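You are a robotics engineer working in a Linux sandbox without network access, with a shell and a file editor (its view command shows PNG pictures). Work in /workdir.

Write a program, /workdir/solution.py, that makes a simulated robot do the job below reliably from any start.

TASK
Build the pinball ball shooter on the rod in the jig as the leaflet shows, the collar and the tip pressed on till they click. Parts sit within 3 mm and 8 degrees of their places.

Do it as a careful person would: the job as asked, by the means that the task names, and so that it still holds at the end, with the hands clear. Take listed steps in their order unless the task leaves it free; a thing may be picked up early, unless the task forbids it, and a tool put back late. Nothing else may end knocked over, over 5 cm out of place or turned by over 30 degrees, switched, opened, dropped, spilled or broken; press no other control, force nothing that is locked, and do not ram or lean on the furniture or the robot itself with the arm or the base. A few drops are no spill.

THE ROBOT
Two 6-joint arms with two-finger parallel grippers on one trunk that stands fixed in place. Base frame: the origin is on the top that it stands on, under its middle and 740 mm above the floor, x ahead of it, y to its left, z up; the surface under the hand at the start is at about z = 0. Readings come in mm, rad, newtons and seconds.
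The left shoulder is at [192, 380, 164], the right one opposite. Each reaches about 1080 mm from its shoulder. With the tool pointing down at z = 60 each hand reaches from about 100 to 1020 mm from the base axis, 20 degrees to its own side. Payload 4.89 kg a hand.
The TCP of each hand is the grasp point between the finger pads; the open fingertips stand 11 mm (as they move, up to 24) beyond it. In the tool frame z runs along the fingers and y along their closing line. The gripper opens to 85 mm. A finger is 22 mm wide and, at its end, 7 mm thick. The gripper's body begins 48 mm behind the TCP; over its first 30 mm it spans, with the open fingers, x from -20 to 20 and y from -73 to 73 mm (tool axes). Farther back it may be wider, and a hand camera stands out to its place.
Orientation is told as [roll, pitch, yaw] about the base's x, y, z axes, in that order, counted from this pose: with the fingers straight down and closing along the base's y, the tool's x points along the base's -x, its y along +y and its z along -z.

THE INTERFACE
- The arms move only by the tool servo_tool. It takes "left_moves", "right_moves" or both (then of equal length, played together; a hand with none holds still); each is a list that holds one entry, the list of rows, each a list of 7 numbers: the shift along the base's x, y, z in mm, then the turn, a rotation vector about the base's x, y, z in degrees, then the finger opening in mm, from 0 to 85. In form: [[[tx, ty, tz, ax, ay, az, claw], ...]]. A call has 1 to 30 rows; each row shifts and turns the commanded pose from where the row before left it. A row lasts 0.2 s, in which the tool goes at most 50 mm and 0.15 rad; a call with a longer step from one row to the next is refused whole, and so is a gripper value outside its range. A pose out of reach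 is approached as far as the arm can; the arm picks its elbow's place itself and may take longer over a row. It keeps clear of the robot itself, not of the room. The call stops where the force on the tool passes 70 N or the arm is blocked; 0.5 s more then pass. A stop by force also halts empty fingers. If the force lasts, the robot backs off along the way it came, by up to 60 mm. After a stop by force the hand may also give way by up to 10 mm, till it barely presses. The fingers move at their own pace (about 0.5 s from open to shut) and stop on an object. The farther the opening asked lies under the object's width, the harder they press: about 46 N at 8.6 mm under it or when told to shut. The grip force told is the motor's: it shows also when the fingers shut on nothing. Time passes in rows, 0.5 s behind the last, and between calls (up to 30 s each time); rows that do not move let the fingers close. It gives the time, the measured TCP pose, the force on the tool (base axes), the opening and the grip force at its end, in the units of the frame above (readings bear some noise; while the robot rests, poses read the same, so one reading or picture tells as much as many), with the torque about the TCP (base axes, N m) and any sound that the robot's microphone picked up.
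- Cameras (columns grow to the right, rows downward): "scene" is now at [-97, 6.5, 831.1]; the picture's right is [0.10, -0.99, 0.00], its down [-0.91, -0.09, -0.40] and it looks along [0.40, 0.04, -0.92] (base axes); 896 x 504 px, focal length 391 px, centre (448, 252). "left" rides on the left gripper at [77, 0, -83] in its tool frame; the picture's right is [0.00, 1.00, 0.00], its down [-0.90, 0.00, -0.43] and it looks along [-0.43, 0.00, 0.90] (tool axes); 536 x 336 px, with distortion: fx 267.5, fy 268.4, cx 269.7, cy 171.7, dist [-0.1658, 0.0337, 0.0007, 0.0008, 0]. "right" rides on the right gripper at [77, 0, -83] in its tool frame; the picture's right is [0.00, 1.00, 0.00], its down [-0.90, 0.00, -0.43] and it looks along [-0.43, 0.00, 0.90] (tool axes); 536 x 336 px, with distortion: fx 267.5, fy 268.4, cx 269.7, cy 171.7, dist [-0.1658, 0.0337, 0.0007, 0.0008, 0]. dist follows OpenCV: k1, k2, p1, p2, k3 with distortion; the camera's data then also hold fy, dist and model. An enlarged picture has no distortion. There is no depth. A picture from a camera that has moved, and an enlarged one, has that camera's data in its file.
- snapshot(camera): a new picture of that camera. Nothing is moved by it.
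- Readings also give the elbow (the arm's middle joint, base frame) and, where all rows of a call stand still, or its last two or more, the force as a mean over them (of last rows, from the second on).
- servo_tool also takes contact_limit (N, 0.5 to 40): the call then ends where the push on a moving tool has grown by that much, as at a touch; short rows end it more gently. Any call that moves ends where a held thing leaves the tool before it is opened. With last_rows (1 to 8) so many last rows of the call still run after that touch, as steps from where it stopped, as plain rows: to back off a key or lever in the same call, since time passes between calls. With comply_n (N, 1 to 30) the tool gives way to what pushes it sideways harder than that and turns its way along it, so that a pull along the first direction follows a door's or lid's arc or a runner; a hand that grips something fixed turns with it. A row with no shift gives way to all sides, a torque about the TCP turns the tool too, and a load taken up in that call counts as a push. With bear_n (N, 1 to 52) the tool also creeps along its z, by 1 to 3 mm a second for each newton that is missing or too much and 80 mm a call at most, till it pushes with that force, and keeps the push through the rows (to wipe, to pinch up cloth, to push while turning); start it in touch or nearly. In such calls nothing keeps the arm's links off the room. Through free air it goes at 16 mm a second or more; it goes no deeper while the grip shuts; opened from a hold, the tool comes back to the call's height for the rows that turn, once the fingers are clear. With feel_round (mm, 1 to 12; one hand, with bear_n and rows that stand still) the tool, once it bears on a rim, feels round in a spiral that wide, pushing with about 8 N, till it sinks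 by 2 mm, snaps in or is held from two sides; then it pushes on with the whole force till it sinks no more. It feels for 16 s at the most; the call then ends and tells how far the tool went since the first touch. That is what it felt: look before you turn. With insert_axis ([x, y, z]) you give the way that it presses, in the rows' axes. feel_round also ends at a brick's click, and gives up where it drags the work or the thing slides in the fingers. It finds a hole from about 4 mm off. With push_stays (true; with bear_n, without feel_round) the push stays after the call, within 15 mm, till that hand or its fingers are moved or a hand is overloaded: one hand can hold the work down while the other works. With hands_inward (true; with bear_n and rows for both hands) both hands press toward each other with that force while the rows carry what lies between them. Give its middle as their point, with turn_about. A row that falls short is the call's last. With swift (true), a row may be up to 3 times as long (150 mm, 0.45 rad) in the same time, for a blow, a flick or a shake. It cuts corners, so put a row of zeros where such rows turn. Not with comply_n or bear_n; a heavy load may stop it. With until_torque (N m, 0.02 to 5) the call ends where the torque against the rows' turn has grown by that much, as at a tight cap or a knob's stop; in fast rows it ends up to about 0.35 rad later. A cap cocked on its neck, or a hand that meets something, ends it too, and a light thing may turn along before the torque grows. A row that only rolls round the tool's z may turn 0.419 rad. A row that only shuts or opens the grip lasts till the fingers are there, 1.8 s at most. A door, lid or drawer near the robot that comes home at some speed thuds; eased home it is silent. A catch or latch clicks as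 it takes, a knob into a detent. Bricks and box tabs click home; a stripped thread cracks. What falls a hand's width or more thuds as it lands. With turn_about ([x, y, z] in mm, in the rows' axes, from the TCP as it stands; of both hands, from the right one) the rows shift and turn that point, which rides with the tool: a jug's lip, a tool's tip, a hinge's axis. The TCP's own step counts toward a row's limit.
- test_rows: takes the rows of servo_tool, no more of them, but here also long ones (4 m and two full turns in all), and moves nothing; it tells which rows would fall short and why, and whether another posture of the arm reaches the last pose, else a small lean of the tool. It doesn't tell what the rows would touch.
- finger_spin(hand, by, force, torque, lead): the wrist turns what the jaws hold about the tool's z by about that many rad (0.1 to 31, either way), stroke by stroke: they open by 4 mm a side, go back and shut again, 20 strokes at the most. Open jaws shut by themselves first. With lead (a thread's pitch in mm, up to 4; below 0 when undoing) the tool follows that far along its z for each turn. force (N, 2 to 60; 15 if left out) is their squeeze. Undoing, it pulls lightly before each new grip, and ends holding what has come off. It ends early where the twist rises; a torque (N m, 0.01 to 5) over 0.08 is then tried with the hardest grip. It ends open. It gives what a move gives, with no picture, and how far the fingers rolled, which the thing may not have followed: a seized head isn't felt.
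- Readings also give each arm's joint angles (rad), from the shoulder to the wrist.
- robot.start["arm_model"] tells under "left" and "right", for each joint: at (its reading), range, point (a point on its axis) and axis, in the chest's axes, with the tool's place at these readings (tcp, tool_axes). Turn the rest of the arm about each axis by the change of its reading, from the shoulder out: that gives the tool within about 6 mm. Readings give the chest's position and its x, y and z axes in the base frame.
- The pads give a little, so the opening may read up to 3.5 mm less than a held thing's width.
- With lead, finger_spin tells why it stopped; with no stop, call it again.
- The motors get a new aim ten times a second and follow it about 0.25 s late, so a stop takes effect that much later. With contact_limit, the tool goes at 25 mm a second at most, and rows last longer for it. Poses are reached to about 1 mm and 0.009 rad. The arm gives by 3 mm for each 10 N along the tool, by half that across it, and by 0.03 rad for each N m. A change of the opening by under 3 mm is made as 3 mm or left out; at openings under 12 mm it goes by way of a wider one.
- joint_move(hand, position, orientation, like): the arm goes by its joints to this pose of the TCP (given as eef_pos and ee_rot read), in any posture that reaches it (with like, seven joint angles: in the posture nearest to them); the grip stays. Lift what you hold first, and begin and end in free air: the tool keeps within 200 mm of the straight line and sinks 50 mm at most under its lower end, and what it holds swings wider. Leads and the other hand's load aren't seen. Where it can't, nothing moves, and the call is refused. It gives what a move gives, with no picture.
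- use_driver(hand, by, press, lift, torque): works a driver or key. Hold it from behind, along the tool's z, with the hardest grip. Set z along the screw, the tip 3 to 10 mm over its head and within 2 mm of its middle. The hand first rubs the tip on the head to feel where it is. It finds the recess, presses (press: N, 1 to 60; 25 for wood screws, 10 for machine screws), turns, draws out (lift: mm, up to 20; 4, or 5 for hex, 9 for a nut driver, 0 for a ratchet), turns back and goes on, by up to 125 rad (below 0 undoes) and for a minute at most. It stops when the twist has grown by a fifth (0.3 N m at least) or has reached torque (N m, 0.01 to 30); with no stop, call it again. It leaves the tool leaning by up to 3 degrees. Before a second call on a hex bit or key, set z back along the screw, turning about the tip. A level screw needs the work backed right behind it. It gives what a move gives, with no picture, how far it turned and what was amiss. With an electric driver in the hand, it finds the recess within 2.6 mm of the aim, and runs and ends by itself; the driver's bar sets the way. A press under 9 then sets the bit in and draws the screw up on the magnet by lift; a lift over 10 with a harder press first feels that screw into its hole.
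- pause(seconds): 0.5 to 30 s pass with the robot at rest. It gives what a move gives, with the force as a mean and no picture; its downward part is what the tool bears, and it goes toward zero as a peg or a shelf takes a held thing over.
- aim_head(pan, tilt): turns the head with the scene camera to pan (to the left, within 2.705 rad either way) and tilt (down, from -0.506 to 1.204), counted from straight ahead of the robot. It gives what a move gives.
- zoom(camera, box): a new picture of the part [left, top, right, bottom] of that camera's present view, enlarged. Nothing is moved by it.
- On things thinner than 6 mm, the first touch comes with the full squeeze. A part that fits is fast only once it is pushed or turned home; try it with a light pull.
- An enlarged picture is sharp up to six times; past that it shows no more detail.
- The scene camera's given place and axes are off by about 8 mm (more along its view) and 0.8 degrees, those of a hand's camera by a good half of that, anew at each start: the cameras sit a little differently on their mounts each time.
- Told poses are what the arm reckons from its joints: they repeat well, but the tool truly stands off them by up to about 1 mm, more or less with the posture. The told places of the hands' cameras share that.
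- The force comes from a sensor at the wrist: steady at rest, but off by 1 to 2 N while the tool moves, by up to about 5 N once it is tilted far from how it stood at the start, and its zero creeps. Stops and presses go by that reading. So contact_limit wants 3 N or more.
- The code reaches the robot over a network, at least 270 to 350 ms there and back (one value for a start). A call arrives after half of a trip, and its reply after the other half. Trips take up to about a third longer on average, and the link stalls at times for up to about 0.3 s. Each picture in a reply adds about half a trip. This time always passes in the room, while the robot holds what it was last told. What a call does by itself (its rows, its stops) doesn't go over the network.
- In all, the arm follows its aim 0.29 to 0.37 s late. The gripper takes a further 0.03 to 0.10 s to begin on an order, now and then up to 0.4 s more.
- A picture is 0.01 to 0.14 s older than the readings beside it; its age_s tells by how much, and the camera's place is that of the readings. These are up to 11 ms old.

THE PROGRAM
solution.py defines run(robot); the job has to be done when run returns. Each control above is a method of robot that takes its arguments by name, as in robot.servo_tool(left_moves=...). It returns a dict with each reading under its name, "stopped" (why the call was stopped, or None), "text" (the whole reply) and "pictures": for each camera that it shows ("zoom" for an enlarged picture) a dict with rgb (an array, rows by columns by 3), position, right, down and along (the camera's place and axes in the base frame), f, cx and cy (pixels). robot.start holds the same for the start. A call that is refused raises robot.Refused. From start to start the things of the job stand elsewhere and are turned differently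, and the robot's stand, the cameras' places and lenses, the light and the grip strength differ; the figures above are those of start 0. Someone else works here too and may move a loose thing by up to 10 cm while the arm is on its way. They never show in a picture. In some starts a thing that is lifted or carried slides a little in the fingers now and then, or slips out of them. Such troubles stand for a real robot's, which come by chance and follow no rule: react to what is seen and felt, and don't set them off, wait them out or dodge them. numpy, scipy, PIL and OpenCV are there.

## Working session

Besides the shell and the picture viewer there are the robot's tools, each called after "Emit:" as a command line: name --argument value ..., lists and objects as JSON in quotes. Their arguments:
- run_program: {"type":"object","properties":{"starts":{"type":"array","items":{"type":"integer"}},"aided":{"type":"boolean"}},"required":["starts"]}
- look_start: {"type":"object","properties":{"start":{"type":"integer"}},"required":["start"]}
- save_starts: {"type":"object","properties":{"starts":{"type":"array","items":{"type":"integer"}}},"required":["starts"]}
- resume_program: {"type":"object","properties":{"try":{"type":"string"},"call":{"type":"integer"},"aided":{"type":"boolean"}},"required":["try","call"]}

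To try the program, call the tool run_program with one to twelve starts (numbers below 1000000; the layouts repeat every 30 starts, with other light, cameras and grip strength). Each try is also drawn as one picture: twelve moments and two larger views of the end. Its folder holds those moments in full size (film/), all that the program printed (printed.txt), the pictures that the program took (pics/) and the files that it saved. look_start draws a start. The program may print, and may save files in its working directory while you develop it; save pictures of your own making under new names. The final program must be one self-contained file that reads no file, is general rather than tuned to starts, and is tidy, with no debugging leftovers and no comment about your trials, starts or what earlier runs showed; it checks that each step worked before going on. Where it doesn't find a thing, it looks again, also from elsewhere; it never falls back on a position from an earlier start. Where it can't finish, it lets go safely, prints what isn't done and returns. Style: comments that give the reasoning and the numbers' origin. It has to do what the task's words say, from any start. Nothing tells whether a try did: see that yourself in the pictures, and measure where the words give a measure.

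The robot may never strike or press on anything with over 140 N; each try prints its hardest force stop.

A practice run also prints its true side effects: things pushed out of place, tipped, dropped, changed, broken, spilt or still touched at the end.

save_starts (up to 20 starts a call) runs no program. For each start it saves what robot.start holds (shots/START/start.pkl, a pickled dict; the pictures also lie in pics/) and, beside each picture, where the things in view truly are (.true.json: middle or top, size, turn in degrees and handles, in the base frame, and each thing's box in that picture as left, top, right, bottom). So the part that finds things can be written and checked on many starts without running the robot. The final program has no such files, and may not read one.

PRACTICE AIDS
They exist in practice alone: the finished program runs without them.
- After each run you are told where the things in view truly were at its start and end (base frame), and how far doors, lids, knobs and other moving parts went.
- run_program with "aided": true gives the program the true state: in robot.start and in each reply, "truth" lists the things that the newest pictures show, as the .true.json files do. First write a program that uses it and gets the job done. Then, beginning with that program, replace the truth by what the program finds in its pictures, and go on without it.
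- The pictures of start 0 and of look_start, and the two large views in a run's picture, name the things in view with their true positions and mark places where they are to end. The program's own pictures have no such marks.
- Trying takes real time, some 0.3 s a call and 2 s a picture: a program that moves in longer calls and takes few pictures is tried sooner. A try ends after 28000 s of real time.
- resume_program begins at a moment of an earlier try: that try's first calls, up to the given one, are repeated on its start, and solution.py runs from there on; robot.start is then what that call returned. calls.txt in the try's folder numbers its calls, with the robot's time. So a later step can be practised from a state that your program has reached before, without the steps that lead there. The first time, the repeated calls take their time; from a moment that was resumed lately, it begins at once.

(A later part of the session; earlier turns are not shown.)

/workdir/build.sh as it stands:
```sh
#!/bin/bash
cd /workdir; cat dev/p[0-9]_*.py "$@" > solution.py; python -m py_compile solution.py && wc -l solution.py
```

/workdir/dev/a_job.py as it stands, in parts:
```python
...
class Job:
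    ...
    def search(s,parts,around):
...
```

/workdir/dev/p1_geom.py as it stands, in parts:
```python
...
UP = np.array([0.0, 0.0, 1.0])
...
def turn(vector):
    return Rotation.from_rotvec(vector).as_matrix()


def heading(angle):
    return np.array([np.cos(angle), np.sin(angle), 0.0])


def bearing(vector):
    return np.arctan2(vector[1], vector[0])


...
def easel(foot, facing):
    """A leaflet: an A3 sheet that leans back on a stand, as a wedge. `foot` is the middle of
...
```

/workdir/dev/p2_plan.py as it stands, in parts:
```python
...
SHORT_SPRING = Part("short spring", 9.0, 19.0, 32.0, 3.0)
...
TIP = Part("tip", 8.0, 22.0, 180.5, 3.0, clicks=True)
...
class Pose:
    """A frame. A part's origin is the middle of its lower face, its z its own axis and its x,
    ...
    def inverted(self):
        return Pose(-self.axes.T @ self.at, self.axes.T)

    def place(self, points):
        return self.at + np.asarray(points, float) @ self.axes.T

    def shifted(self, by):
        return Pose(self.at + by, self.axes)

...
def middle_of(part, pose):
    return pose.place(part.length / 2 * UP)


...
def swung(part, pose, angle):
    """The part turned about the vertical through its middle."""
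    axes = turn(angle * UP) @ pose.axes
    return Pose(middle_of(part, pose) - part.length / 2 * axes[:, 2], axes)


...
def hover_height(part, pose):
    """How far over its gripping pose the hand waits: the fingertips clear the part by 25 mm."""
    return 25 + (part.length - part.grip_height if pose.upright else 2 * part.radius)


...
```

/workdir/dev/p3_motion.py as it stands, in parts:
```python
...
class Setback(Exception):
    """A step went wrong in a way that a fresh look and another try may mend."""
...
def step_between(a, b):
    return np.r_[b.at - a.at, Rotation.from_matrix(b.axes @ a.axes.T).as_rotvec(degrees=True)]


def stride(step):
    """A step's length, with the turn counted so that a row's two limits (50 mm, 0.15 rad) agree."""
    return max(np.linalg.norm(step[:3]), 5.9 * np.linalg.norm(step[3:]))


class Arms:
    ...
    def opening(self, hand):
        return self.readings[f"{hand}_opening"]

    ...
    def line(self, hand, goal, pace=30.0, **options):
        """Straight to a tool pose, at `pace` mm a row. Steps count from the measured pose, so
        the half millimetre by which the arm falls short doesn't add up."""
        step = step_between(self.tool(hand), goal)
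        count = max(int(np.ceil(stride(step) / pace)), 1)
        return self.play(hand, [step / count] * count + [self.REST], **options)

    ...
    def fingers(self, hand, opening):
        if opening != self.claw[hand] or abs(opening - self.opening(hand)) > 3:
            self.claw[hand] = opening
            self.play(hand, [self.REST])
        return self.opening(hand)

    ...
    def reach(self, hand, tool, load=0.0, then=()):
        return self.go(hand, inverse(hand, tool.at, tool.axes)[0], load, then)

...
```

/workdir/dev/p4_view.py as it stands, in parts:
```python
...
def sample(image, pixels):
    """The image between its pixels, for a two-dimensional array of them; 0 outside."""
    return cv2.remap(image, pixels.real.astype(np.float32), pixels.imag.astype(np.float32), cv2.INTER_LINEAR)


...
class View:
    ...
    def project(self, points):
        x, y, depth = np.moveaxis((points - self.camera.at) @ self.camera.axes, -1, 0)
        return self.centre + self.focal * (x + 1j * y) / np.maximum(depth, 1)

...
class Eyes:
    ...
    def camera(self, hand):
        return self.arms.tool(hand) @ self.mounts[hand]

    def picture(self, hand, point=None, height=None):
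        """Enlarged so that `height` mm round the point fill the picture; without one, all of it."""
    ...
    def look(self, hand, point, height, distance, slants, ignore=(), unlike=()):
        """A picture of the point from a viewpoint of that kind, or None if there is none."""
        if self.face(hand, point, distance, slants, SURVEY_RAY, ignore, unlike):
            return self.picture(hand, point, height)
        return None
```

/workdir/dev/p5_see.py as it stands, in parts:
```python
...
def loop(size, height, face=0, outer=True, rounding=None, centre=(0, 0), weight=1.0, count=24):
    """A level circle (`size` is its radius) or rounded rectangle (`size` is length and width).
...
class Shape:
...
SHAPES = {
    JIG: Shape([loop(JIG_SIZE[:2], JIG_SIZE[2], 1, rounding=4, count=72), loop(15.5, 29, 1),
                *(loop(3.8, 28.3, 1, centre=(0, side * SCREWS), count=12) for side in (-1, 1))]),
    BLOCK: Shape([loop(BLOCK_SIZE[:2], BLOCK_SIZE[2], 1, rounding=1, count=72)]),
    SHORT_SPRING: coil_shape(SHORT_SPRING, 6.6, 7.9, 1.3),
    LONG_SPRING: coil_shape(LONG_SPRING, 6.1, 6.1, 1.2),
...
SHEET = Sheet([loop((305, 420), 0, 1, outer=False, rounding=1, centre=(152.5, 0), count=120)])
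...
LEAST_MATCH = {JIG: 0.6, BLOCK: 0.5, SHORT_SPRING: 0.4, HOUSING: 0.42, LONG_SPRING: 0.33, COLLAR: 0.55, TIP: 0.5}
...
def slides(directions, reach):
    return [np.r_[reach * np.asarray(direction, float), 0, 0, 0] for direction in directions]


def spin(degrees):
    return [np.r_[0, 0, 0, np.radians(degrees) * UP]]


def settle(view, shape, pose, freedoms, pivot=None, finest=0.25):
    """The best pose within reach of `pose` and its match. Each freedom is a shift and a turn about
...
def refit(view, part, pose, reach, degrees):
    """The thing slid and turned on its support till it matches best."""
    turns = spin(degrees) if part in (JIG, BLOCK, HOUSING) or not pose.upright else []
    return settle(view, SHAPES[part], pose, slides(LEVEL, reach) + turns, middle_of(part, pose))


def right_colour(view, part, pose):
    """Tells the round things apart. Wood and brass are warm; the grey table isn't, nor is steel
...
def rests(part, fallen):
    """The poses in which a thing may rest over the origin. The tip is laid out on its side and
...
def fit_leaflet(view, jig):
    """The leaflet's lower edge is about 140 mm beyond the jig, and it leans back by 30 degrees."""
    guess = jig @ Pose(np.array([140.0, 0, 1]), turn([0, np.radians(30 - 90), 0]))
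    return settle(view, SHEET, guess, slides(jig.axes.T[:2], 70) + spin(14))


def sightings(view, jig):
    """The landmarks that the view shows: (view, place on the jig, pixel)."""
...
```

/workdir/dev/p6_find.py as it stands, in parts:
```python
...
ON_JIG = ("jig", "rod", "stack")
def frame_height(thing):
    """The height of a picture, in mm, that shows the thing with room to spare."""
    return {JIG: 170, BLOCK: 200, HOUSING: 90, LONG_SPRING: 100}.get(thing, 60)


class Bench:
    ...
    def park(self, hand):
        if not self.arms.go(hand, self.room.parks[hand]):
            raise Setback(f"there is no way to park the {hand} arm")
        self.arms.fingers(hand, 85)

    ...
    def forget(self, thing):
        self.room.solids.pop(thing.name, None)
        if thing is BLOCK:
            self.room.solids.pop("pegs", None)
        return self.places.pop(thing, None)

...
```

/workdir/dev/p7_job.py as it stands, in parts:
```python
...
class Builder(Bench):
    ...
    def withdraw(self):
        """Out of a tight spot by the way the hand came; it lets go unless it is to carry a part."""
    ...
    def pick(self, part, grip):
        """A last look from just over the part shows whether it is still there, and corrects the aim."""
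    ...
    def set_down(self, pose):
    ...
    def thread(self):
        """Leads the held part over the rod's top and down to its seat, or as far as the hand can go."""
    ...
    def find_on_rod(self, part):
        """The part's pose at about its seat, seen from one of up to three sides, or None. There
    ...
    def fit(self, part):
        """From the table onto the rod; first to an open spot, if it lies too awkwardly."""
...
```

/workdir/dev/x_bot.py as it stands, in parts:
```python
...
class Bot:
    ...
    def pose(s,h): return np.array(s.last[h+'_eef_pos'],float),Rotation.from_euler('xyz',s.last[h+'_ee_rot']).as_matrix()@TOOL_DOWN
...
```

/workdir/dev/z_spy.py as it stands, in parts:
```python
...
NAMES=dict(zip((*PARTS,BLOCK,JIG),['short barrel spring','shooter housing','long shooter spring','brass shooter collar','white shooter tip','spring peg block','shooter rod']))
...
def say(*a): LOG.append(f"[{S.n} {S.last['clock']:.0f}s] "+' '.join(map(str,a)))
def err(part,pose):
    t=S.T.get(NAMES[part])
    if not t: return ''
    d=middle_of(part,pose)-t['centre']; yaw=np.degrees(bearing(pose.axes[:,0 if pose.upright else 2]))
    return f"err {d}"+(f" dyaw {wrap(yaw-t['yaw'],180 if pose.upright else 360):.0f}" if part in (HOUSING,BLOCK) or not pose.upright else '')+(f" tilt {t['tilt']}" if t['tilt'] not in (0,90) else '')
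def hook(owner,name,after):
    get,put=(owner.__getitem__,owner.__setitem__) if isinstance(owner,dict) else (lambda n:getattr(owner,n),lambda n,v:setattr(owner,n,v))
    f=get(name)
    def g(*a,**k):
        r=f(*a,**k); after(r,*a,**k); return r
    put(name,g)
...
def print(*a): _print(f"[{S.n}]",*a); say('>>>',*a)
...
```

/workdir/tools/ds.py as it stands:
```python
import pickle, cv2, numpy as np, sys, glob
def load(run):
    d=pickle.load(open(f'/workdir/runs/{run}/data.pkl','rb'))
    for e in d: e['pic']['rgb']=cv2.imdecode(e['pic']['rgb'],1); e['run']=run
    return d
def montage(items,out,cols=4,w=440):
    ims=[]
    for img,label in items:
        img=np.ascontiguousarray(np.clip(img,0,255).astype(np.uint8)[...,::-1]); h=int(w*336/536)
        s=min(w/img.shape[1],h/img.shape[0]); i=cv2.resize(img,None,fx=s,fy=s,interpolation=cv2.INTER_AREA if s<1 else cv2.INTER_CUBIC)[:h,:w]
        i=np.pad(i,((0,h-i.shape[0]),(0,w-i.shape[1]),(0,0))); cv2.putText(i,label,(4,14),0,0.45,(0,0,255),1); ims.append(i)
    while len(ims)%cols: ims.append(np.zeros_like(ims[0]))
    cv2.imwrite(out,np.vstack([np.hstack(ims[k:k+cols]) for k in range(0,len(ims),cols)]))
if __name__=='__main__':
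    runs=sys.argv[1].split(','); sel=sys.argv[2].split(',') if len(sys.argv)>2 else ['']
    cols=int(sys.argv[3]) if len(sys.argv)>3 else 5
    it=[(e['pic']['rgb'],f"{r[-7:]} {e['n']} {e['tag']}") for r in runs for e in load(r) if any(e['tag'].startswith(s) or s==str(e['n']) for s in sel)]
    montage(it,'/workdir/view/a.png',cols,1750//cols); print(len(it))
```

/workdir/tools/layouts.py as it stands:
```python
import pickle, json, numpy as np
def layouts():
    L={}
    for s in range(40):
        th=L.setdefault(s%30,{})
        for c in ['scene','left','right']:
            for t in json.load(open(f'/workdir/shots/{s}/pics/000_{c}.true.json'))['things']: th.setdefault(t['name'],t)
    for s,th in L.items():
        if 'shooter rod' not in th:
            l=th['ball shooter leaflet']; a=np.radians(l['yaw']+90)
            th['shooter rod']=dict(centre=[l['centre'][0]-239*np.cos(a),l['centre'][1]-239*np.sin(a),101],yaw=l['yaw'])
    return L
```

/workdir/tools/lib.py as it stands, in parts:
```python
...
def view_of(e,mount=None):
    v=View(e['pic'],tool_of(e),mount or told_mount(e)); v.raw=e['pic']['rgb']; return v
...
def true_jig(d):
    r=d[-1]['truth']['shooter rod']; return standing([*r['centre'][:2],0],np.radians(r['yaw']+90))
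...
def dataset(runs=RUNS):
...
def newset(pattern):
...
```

View /workdir/view/a.png

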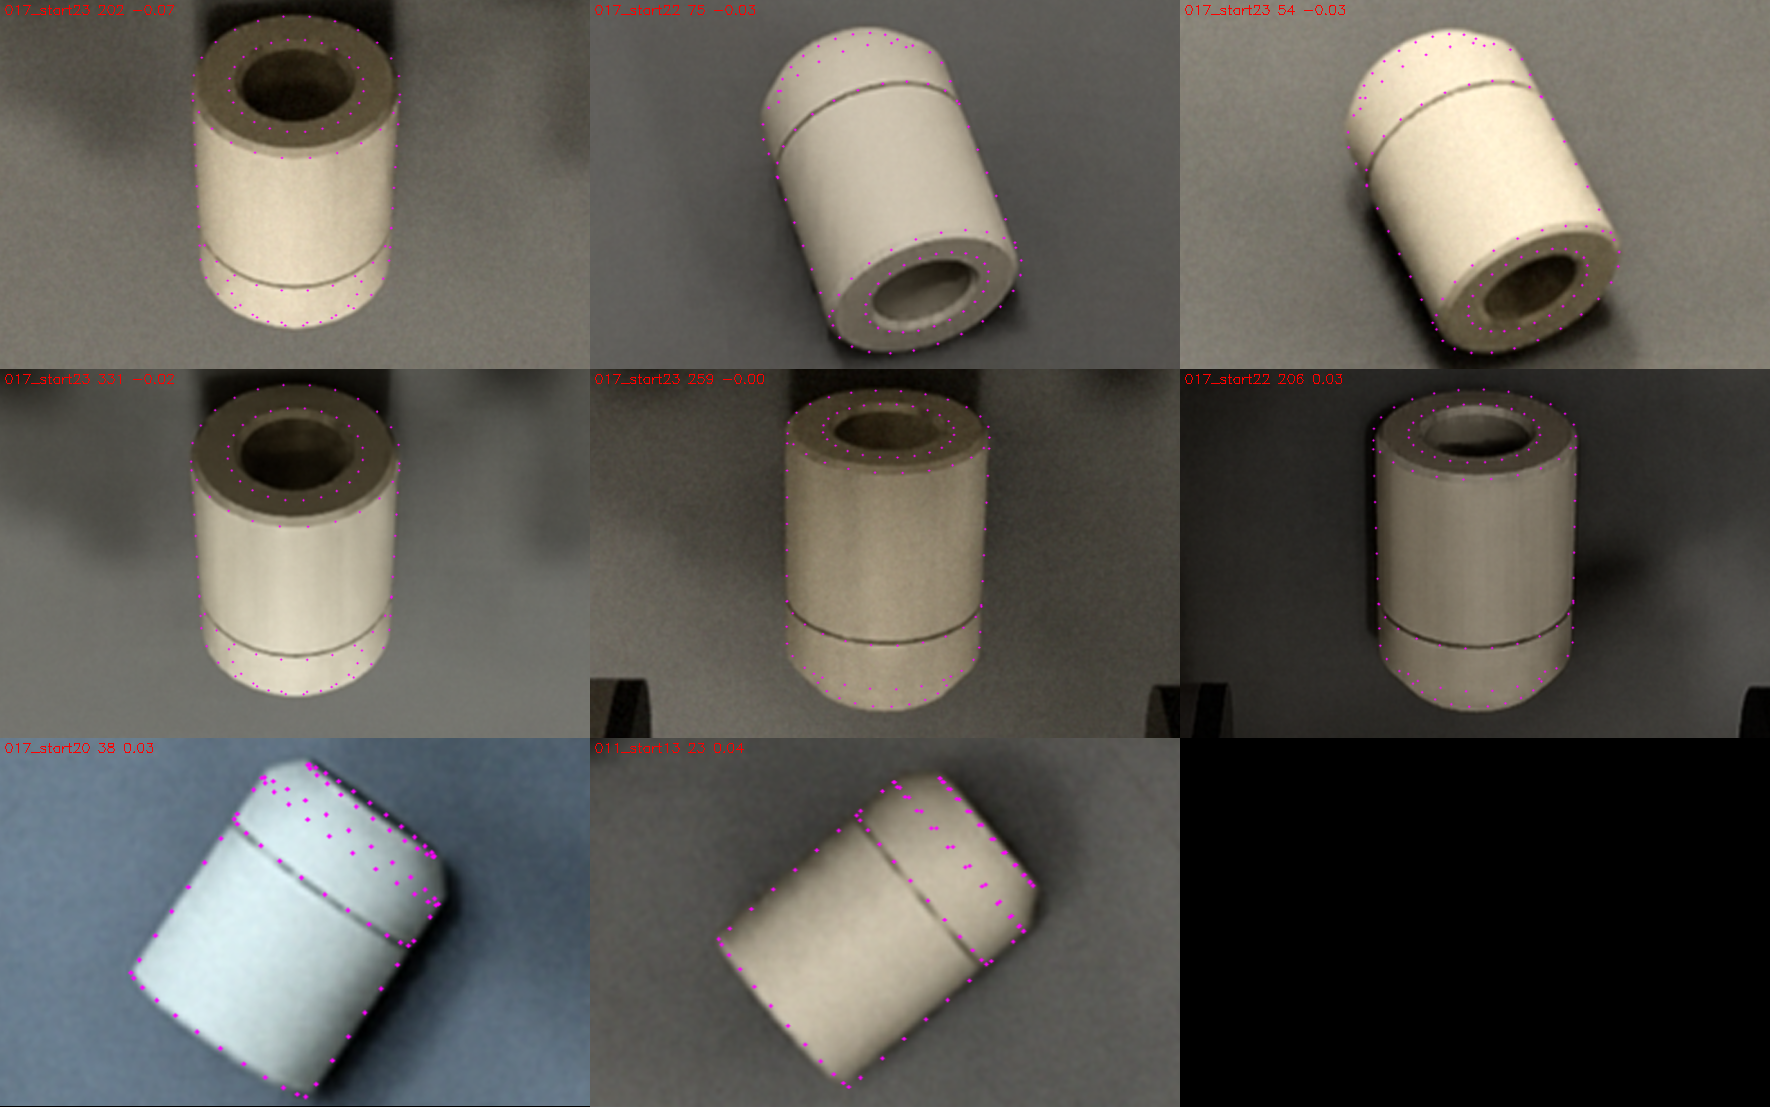

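```bash
cd /workdir; cat > tools/t_x.py <<'EOF'
exec(open('/workdir/tools/lib.py').read())
S=pickle.load(open('view/tips.pkl','rb'))
def groove(view,pose):
    toward=bearing(pose.inverted().place(view.camera.at))
    arc=np.array([8*heading(toward+a) for a in np.linspace(-0.9,0.9,25)])
    heights=15+np.arange(-9,10)*0.25
    profile=sample(view.shade,view.project(pose.place(arc+heights[:,None,None]*UP))).mean(axis=1)
    return np.max(np.minimum(profile[:-8],profile[8:])-profile[4:-4])
def model(bore,face,gw,cw):
    return Shape([loop(face,0,-1),loop(bore,0,-1,outer=False),loop(8.0,15,weight=gw),loop(5.75,22,1),loop(8.0,19,1,weight=cw)],((8.0,0.5,19),))
V=[(s,view_of(s,Pose(*s['mount'])),Pose(*s['pose'])) for s in S]
for prm in ((5.2,8,.5,.2),(4.4,7.6,.5,.2),(4.4,7.6,1,.2),(4.2,7.7,1,.2),(4.6,7.5,1,.2),(4.4,7.6,1,0.5),(4.4,7.6,2,.2)):
    SHAPES[TIP]=model(*prm); R=[]
    for s,v,p in V:
        a,ma=refit(v,TIP,p,4,10); b,mb=refit(v,TIP,swung(TIP,p,np.pi),4,10); R.append((ma,ma-mb,groove(v,a),groove(v,b)))
    R=np.array(R); print(prm,'match',np.percentile(R[:,0],[0,5,50]),'margin',np.sort(R[:,1])[:5],'groove',np.sort(R[:,2])[:5],np.median(R[:,2]).round(2),'wrong',np.sort(R[:,3])[-4:])
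EOF
python tools/t_x.py
```

```text
(5.2, 8, 0.5, 0.2) match [0.55 0.61 0.76] margin [-0.06 -0.03 -0.02 -0.01 -0.  ] groove [0.   0.03 0.03 0.03 0.04] 0.15 wrong [0.   0.   0.   0.01]
(4.4, 7.6, 0.5, 0.2) match [0.56 0.62 0.75] margin [-0.02  0.03  0.03  0.04  0.05] groove [0.   0.03 0.03 0.04 0.04] 0.16 wrong [0.   0.   0.   0.01]
(4.4, 7.6, 1, 0.2) match [0.56 0.61 0.72] margin [0.03 0.04 0.04 0.07 0.07] groove [0.   0.03 0.03 0.04 0.04] 0.16 wrong [0.   0.   0.   0.01]
(4.2, 7.7, 1, 0.2) match [0.58 0.64 0.73] margin [0.04 0.05 0.07 0.08 0.08] groove [0.   0.03 0.03 0.03 0.04] 0.16 wrong [0.   0.   0.   0.01]
(4.6, 7.5, 1, 0.2) match [0.53 0.6  0.72] margin [0.04 0.04 0.07 0.08 0.08] groove [0.   0.03 0.03 0.04 0.04] 0.16 wrong [0.   0.   0.   0.01]
(4.4, 7.6, 1, 0.5) match [0.52 0.56 0.67] margin [-0.    0.01  0.04  0.05  0.05] groove [0.   0.03 0.03 0.04 0.04] 0.16 wrong [0.   0.   0.   0.01]
(4.4, 7.6, 2, 0.2) match [0.51 0.56 0.69] margin [0.07 0.08 0.08 0.1  0.1 ] groove [0.   0.03 0.03 0.03 0.04] 0.16 wrong [0.   0.   0.   0.01]
```

```bash
cd /workdir; cat > tools/stats.py <<'EOF'
import re,glob,sys,collections,numpy as np
np.set_printoptions(precision=2,suppress=True,linewidth=200)
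D=collections.defaultdict(list); E=collections.defaultdict(list)
for pat in sys.argv[1:]:
  for f in sorted(glob.glob(f'/workdir/runs/{pat}/log.txt')):
    run=f.split('/')[-2]; part=''
    for l in open(f):
        m=re.search(r'PLAN (\w+( spring)?)',l)
        if m: part=m[1]
        e=re.search(r'err \[([^\]]*)\]',l); e=np.array(e[1].split(),float) if e else None
        m=re.search(r'(confirm|pick|lead) ([a-z ]+?) (NO )?(-?\d\.\d\d)',l)
        if m:
            true=e is None or np.hypot(*e[:2])<6
            D[m[1],m[2],'true' if true else 'false'].append((float(m[4]),run))
            if true and e is not None and not m[3]: E[m[1],m[2]].append(np.hypot(*e[:2]))
            if true and 'BADCOL' in l and m[1]!='pick': print(run,l.strip())
        m=re.search(r'on rod ([a-z ]+?) (-?\d\.\d\d) (None)?',l)
        if m: D['rod',m[1],'absent' if m[3] else 'true'].append((float(m[2]),run))
        m=re.search(r'slip \[([^\]]*)\] (\S+)',l)
        if m:
            D['slip',part,'true'].append((float(m[2]),run))
            if e is not None: E['slip',part].append(np.hypot(*e[:2]))
        m=re.search(r'feel (\d+) (None|\[[^\]]*\])',l)
        if m and m[2]!='[0. 0.]': print(run,part,l.strip())
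        m=re.search(r'proud (\S+) push (\S+)',l)
        if m: D['proud',part,''].append((float(m[1]),run)); D['push',part,''].append((float(m[2]),run))
        m=re.search(r'leaflet (\S+)',l)
        if m: D['leaflet','',''].append((float(m[1]),run))
for k in sorted(D):
    v=np.sort([x[0] for x in D[k]]); print(k,len(v),'low',v[:3],'med',np.median(v).round(2),'high',v[-3:],*(['err',np.sort(E[k[:2]])[-3:]] if k[2]=='true' and k[:2] in E else []))
EOF
python tools/stats.py '01[37]_*'; grep -h "on rod housing" runs/017_*/log.txt | sed 's/.*dyaw//' | tr '\n' ';'
```

```text
017_start22 tip [223 412s]   feel 7 [-1.4 -1.1] at [-1.2 -1.3 -5.4] F [-1.3 -1.5  2.7]
017_start23 tip [249 437s]   feel 7 None at [4.2 3.8 5.5] F [-0.2  1.1 -0.6]
017_start23 tip [307 545s]   feel 7 None at [-3.8  3.7  5.8] F [ 1.3  2.2 -0.8]
017_start23 tip [359 656s]   feel 7 [ 3.6 -0.4] at [ 4.4  0.4 -7.2] F [ 2.4 -5.   1.7]
017_start23 tip [439 794s]   feel 7 [-1.7  0.7] at [-1.6  0.7 -5.9] F [0.4 2.5 2.8]
017_start26 tip [223 401s]   feel 7 [ 1.3 -1.3] at [ 1.4 -0.2 -5.4] F [-1.1  1.6 11.1]
('confirm', 'block', 'true') 18 low [0.88 0.89 0.89] med 0.9 high [0.93 0.93 0.95] err [1.93 1.98 2.73]
('confirm', 'collar', 'true') 15 low [0.82 0.82 0.83] med 0.88 high [0.9  0.92 0.93] err [1.71 1.75 2.06]
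('confirm', 'housing', 'true') 15 low [0.49 0.52 0.56] med 0.63 high [0.78 0.81 0.87] err [1.3 1.5 1.5]
('confirm', 'long spring', 'false') 46 low [0.01 0.02 0.02] med 0.14 high [0.2  0.21 0.21]
('confirm', 'long spring', 'true') 14 low [0.48 0.5  0.5 ] med 0.56 high [0.6  0.6  0.64] err [1.75 1.84 2.11]
('confirm', 'short spring', 'false') 10 low [0.06 0.1  0.1 ] med 0.22 high [0.35 0.38 0.4 ]
('confirm', 'short spring', 'true') 15 low [0.52 0.56 0.59] med 0.62 high [0.68 0.68 0.7 ] err [1.91 2.5  3.  ]
('confirm', 'tip', 'true') 18 low [0.53 0.61 0.62] med 0.74 high [0.8  0.81 0.81] err [2.22 2.6  3.11]
('lead', 'block', 'false') 28 low [0.38 0.45 0.46] med 0.51 high [0.56 0.56 0.56]
('lead', 'block', 'true') 14 low [0.9 0.9 0.9] med 0.91 high [0.92 0.93 0.93] err [2.55 2.56 2.58]
('lead', 'collar', 'true') 14 low [0.88 0.89 0.89] med 0.94 high [0.95 0.95 0.96] err [2.33 2.42 3.08]
('lead', 'housing', 'false') 27 low [0.25 0.25 0.25] med 0.28 high [0.31 0.32 0.34]
('lead', 'housing', 'true') 14 low [0.63 0.64 0.72] med 0.78 high [0.85 0.86 0.88] err [2.26 2.84 2.91]
('lead', 'long spring', 'false') 144 low [0.09 0.13 0.14] med 0.31 high [0.86 0.86 0.87]
('lead', 'long spring', 'true') 13 low [0.4  0.46 0.48] med 0.55 high [0.6  0.64 0.87] err [1.64 1.8  2.42]
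('lead', 'short spring', 'false') 79 low [0.1  0.12 0.12] med 0.39 high [0.83 0.84 0.84]
('lead', 'short spring', 'true') 15 low [0.46 0.62 0.64] med 0.71 high [0.76 0.77 0.85] err [2.25 2.33 2.75]
('lead', 'tip', 'false') 27 low [0.22 0.23 0.24] med 0.29 high [0.42 0.45 0.55]
('lead', 'tip', 'true') 18 low [0.49 0.67 0.69] med 0.75 high [0.78 0.81 0.81] err [2.77 3.   3.77]
('leaflet', '', '') 16 low [0.28 0.28 0.3 ] med 0.82 high [0.87 0.88 0.88]
('pick', 'collar', 'true') 13 low [0.79 0.9  0.93] med 0.94 high [0.95 0.97 0.97] err [1.2  1.28 1.32]
('pick', 'housing', 'true') 13 low [0.61 0.61 0.64] med 0.72 high [0.78 0.78 0.81] err [0.9  1.13 1.14]
('pick', 'long spring', 'true') 13 low [0.77 0.78 0.8 ] med 0.91 high [0.93 0.94 0.95] err [0.92 1.17 1.3 ]
('pick', 'short spring', 'false') 1 low [0.01] med 0.01 high [0.01]
('pick', 'short spring', 'true') 13 low [0.6  0.6  0.62] med 0.69 high [0.72 0.74 0.81] err [1.03 1.3  1.34]
('pick', 'tip', 'false') 1 low [0.03] med 0.03 high [0.03]
('pick', 'tip', 'true') 25 low [0.58 0.6  0.6 ] med 0.73 high [0.79 0.82 0.85] err [2.27 2.42 2.72]
('proud', 'collar', '') 11 low [-1.1 -0.8 -0.7] med -0.4 high [-0.1 -0.1  0.3]
('proud', 'tip', '') 11 low [-0.8 -0.5 -0.5] med -0.2 high [0.3 0.3 0.7]
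('push', 'collar', '') 11 low [25. 25. 25.] med 26.0 high [29. 29. 30.]
('push', 'tip', '') 11 low [22. 22. 22.] med 24.0 high [24. 24. 25.]
('rod', 'collar', 'true') 15 low [0.5  0.51 0.53] med 0.58 high [0.61 0.65 0.65]
('rod', 'housing', 'true') 40 low [0.39 0.41 0.43] med 0.47 high [0.57 0.58 0.59]
('rod', 'long spring', 'true') 13 low [0.29 0.34 0.34] med 0.37 high [0.4  0.41 0.42]
('rod', 'short spring', 'true') 13 low [0.44 0.47 0.49] med 0.53 high [0.56 0.57 0.58]
('rod', 'tip', 'absent') 3 low [0.13 0.15 0.15] med 0.15 high [0.13 0.15 0.15]
('rod', 'tip', 'true') 15 low [0.44 0.48 0.5 ] med 0.57 high [0.61 0.61 0.72]
('slip', 'collar', 'true') 13 low [0.63 0.71 0.73] med 0.8 high [0.83 0.84 0.86] err [0.91 1.12 1.32]
('slip', 'housing', 'true') 13 low [0.46 0.46 0.49] med 0.54 high [0.59 0.6  0.69] err [0.76 0.9  0.98]
('slip', 'long spring', 'true') 13 low [0.65 0.68 0.68] med 0.75 high [0.82 0.83 0.84] err [1.14 1.3  1.43]
('slip', 'short spring', 'true') 13 low [0.58 0.61 0.63] med 0.67 high [0.73 0.78 0.79] err [1.39 1.53 1.64]
('slip', 'tip', 'true') 16 low [0.32 0.32 0.33] med 0.4 high [0.48 0.5  0.51] err [1.2  2.06 3.52]
 1', '-0.6'); 1', '-0.6'); 2', '-0.6'); 0', '-0.2'); 1', '0.0'); 0', '0.4'); 1', '-0.4'); 0', '-0.6'); -0', '-0.6'); -0', '-0.4'); -0', '-0.2'); -0', '-0.6'); 1', '1.0'); 1', '1.0'); -0', '0.8'); -1', '0.2'); -1', '0.2'); -1', '-0.4'); -0', '5.8'); -0', '5.5'); -1', '-0.2'); -1', '0.2'); -1', '-3.7'); -1', '-3.7'); 1', '-2.2'); 0', '-2.9'); -0', '-3.1'); 1', '-2.5'); 0', '0.8'); 0', '0.8'); 0', '0.4'); -0', '-0.6'); 0', '-0.4'); 0', '-0.8');
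```

```bash
cd /workdir; cat > tools/ed.py <<'EOF'
class Ed:
    def __init__(s,p): s.p='/workdir/dev/'+p; s.s=open(s.p).read()
    def __enter__(s): return s
    def __call__(s,a,b):
        assert s.s.count(a)==1,(s.s.count(a),a)
        s.s=s.s.replace(a,b)
    def between(s,a,b,new):
        assert s.s.count(a)==1,(s.s.count(a),a)
        i=s.s.index(a); j=s.s.index(b,i) if b else len(s.s); s.s=s.s[:i]+new+s.s[j:]
    def __exit__(s,t,*a):
        if t is None: open(s.p,'w').write(s.s)
EOF
python - <<'EOF'
import sys; sys.path[:0]=['tools']
from ed import Ed
with Ed('p5_see.py') as r:
    r('''    TIP: Shape([loop(8.0, 0, -1), loop(5.2, 0, -1, outer=False), loop(8.0, 15, weight=0.5), loop(5.75, 22, 1),
                loop(8.0, 19, 1, weight=0.2)], ((8.0, 0, 19),))}''','''    TIP: Shape([loop(7.7, 0, -1), loop(4.2, 0, -1, outer=False), loop(8.0, GROOVE), loop(5.75, 22, 1),
                loop(8.0, 19, 1, weight=0.2)], ((8.0, 0.5, 19),))}''')
    r('''SCREWS = 43.0
''','''SCREWS = 43.0       # from the jig's middle
GROOVE = 15.0       # from the tip's open end
''')
    r('BLOCK: 0.5, SHORT_SPRING: 0.4,','BLOCK: 0.6, SHORT_SPRING: 0.43,')
    r.between('def recognise(','def rests(','''def groove_depth(view, pose):
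    """By how much the darkest line round the tip, about where its groove should be, is darker
    than the wall 1 mm to either side: 0.03 or more for the groove, next to nothing elsewhere."""
    toward = bearing(pose.inverted().place(view.camera.at))
    arc = TIP.radius * np.array([heading(toward + angle) for angle in np.linspace(-0.9, 0.9, 25)])
    heights = GROOVE + np.linspace(-2.25, 2.25, 19)
    shades = sample(view.shade, view.project(pose.place(arc + heights[:, None, None] * UP))).mean(axis=1)
    return np.max(np.minimum(shades[:-8], shades[8:]) - shades[4:-4])


def recognise(view, part, guess, reach):
    """A resting thing's pose near `guess`, or None if the picture doesn't show it there. A lying
    tip is tried both ways round: its chamfer and its groove tell the closed end."""
    pose, match = refit(view, part, guess, reach, 15)
    if part is TIP and not pose.upright:
        fits = (pose, match), refit(view, part, swung(part, guess, np.pi), reach, 15)
        pose, match = max(fits, key=lambda fit: fit[1] + 3 * groove_depth(view, fit[0]))
    return pose if match > LEAST_MATCH[part] else None


''')
    r.between('def fit_leaflet(','def sightings(','''def fit_leaflet(view, jig):
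    """The leaflet stands somewhere behind the jig, roughly faces it and leans back by 30 degrees."""
    guesses = [jig @ Pose(np.array([150.0, side, 1]), turn([0, np.radians(30 - 90), 0])) for side in (-200, 0, 200)]
    freedoms = slides([jig.axes[:, 0]], 70) + slides([jig.axes[:, 1]], 110) + spin(30)
    return max((settle(view, SHEET, guess, freedoms) for guess in guesses), key=lambda fit: fit[1])


''')
with Ed('p6_find.py') as r:
    r('[340, 620, 270]','[340, 1000, 270]')
    r.between('''        # If the leaflet can't be made out''','    def park(','''        self.find_leaflet()

    def find_leaflet(self):
        """If it can't be made out, the box that stands for it stays in its place."""
        views, aim = [], self.jig.place([140, 0, 60])
        for _ in range(4):
            view = self.eyes.look(self.hand, aim, 700, 540, (10, 20, 30), ("leaflet", *ON_JIG), views)
            if view is None:
                return
            sheet, match = fit_leaflet(view, self.jig)
            if match > 0.55:
                self.room.solids["leaflet"] = easel(sheet.at * [1, 1, 0], bearing(sheet.axes[:, 0]))
                return
            views, aim = [*views, view], sheet.place([70, 0, 0])

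''')
    r('''            fit = views[-1] and recognise(views[-1], thing, lead, 6)
            if fit and right_colour(views[-1], thing, fit[0]):
                self.place(thing, fit[0])''','''            pose = views[-1] and recognise(views[-1], thing, lead, 6)
            if pose and right_colour(views[-1], thing, pose):
                self.place(thing, pose)''')
    r('''                    fit = recognise(close, thing, lead, 4)
                    if fit and right_colour(close, thing, fit[0]):
                        leads.append((thing, fit[0]))''','''                    pose = recognise(close, thing, lead, 4)
                    if pose and right_colour(close, thing, pose):
                        leads.append((thing, pose))''')
with Ed('p7_job.py') as r:
    r('''TRIALS = ((0, 0), (1, 0), (-1, 0), (0, 0.9), (0, -0.9), (2, 0), (-2, 0), (1, 0.9), (-1, -0.9), (1, -0.9),
          (-1, 0.9), (3, 0), (-3, 0))''','''TRIALS = ((0, 0), (1, 0), (-1, 0), (0, 0.9), (0, -0.9), (2, 0), (-2, 0), (1, 0.9), (-1, -0.9), (1, -0.9), (-1, 0.9))''')
    r.between('    def pick(','        self.arms.line(hand, tool.shifted(rise))','''    def pick(self, part, grip):
        """Whether the part is in the hand; if not, another grip has to be planned. A last look
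        from just over the part shows whether it is still there, and corrects the aim."""
        hand, planned = self.hand, grip.tool @ grip.held
        rise = hover_height(part, planned) * UP
        self.arms.fingers(hand, grip.opening)
        if not self.arms.reach(hand, grip.tool.shifted(rise), then=[grip.tool]):
            return False
        self.lost_at = self.forget(part).at
        pose = recognise(self.eyes.picture(hand, middle_of(part, planned), frame_height(part)), part, planned, 6)
        if pose is None:
            raise Setback("it is no longer where it was seen")
        tool = pose @ grip.held.inverted()
        if stride(step_between(grip.tool, tool)) > 40 or np.linalg.norm(tool.at - grip.tool.at) > 4:
            self.place(part, pose)
            return False
''')
    r('''width, pose)
        self.withdraw()
''','''width, pose)
        self.withdraw()
        return True
''')
    r('''        for _ in range(3):
            if part not in self.places:
                lost''','''        for _ in range(15):
            if part not in self.places:
                lost''')
    r('''            self.pick(part, grip)
            if grip.goal is None:
                self.thread()
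                break
            self.set_down(grip.goal)
        if not self.find_on_rod(part):
            raise Setback("it isn't to be seen on the rod")
''','''            if not self.pick(part, grip):
                continue
            if grip.goal:
                self.set_down(grip.goal)
                continue
            self.thread()
            if self.find_on_rod(part):
                return
            raise Setback("it isn't to be seen on the rod")
        raise Setback("no grip has worked so far")
''')
with Ed('z_spy.py') as r:
    r('''*((f'{r[1]:.2f}',err(p,r[0]),'' if right_colour(v,p,r[0]) else 'BADCOLOUR') if r''','''*((f'{SHAPES[p].match(v,r.at[None],r.axes[None])[0]:.2f}',err(p,r),'' if right_colour(v,p,r) else 'BADCOLOUR') if r''')
    r('''[f'both {LASTFIT[0][1]:.2f} {LASTFIT[1][1]:.2f}'] if p is TIP''','''[f'both {LASTFIT[0][1]:.2f} {LASTFIT[1][1]:.2f} groove {groove_depth(v,LASTFIT[0][0]):.2f} {groove_depth(v,LASTFIT[1][0]):.2f}'] if p is TIP''')
    r("say('  picked',b.load.width,b.arms.opening(b.hand))","say('  picked',r and (b.load.width,b.arms.opening(b.hand)))")
EOF
cat > tools/t_x.py <<'EOF'
exec(open('/workdir/tools/lib.py').read())
import itertools
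for e in itertools.chain(dataset(),newset('01[37]_*')):
    if e['tag'] not in ('leaflet','take_stock'): continue
    jig=true_jig(e['d']); t=e['truth']['ball shooter leaflet']; v=view_of(e,e['mount']); t0=time.time(); s,m=fit_leaflet(v,jig)
    a=np.radians(t['yaw']+90); foot=np.array(t['centre'])*[1,1,0]-97*heading(a)
    print(e['run'],f'{m:.2f}',jig.inverted().place(s.at)[:2],(s.at-foot)[:2],f'{np.degrees(bearing(s.axes[:,0])-a):.1f} {time.time()-t0:.1f}s')
EOF
python tools/t_x.py
```

```text
010_start1 0.82 [141.33  -3.21] [-1.87 -1.5 ] 0.5 0.3s
010_start4 0.81 [140.22  -3.17] [ 0.13 -4.19] 0.4 0.2s
011_start0 0.82 [142.34  -4.46] [ 1.03 -2.6 ] 0.4 0.2s
011_start2 0.80 [139.37   0.  ] [-1.76  2.26] -0.6 0.2s
011_start5 0.76 [139.55  -0.43] [-1.53  0.76] -0.1 0.3s
011_start6 0.84 [144.66 -11.45] [ 0.99 -2.65] 0.4 0.2s
011_start7 0.85 [141.97  -3.19] [ 0.41 -1.43] 0.2 0.3s
011_start8 0.82 [141.2   -0.43] [-0.91  1.11] -0.4 0.3s
011_start9 0.75 [139.38  -2.62] [-2.18  0.07] -0.6 0.3s
011_start10 0.87 [140.31  -4.65] [-0.9  -3.21] -0.0 0.2s
011_start11 0.84 [138.72   1.08] [-2.66  2.07] -0.3 0.2s
011_start12 0.81 [142.08  -4.44] [ 0.77 -2.64] 0.4 0.2s
011_start13 0.89 [140.57  -4.45] [-0.7  -2.96] 0.1 0.2s
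013_start14 0.86 [144.82 -11.05] [ 1.84 -2.53] 1.1 0.2s
013_start15 0.78 [140.1   -2.64] [-2.59 -0.35] 0.1 0.2s
017_start16 0.82 [148.35  -8.93] [-1.3  -4.25] 0.7 0.2s
017_start17 0.84 [146.94  -7.65] [-0.8   2.24] -0.4 0.2s
017_start18 0.86 [142.47  -2.98] [ 0.86 -1.12] 0.2 0.2s
017_start19 0.78 [140.12  -3.19] [-1.39 -1.82] -0.6 0.2s
017_start20 0.87 [144.11  -1.28] [-0.89 -1.12] 0.4 0.2s
017_start21 0.90 [ 132.46 -182.25] [-1.9  -0.18] 0.1 0.2s
017_start21 0.57 [ 131.71 -179.76] [-3.14  2.09] -0.8 0.2s
017_start21 0.51 [ 129.62 -179.7 ] [-5.21  1.71] -0.2 0.2s
017_start22 0.76 [140.13  -1.49] [-1.75 -0.15] -0.9 0.2s
017_start23 0.83 [141.53   3.4 ] [-1.39  4.92] -1.3 0.2s
017_start24 0.79 [140.12  -5.74] [-3.26 -2.96] 0.4 0.2s
017_start25 0.84 [145.53 -19.34] [ 1.62 -2.69] 0.6 0.2s
017_start26 0.88 [146.94 -17.01] [-0.61  3.38] -1.1 0.2s
017_start27 0.87 [141.06  -1.7 ] [-0.79 -0.17] -0.1 0.2s
```

```bash
cd /workdir; cat > dev/z_drop.py <<'EOF'
DROPPED=set(); _play=Arms.play
def play(s,hand,steps,**k):
    f=sys._getframe(1)
    if B.load and B.load.part not in DROPPED and f.f_code.co_name=='go':
        DROPPED.add(B.load.part); rng=np.random.default_rng(int(abs(s.readings['left_eef_pos'][0])*1000+S.n))
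        n=int(len(steps)*rng.uniform(0,1)**2)
        if n: _play(s,hand,steps[:n])
        say('DROP',B.load.part.name,'from',s.tool(hand).at)
        s.claw[hand]=40; _play(s,hand,[s.REST]); s.claw[hand]=0; _play(s,hand,[s.REST])
        raise Setback('(dropped on purpose)')
    return _play(s,hand,steps,**k)
Arms.play=play
hook(Bench,'survey',lambda r,b,parts,*a:say('   truth',{k:v for k,v in S.T[NAMES[parts[0]]].items() if k in('centre','tilt','foot_top_z')}))
_p=print
def print(*a):
    if 'on purpose' not in a[0]: _p(*a)
EOF
./build.sh dev/z_spy.py dev/z_drop.py
```

```text
1741 solution.py
```

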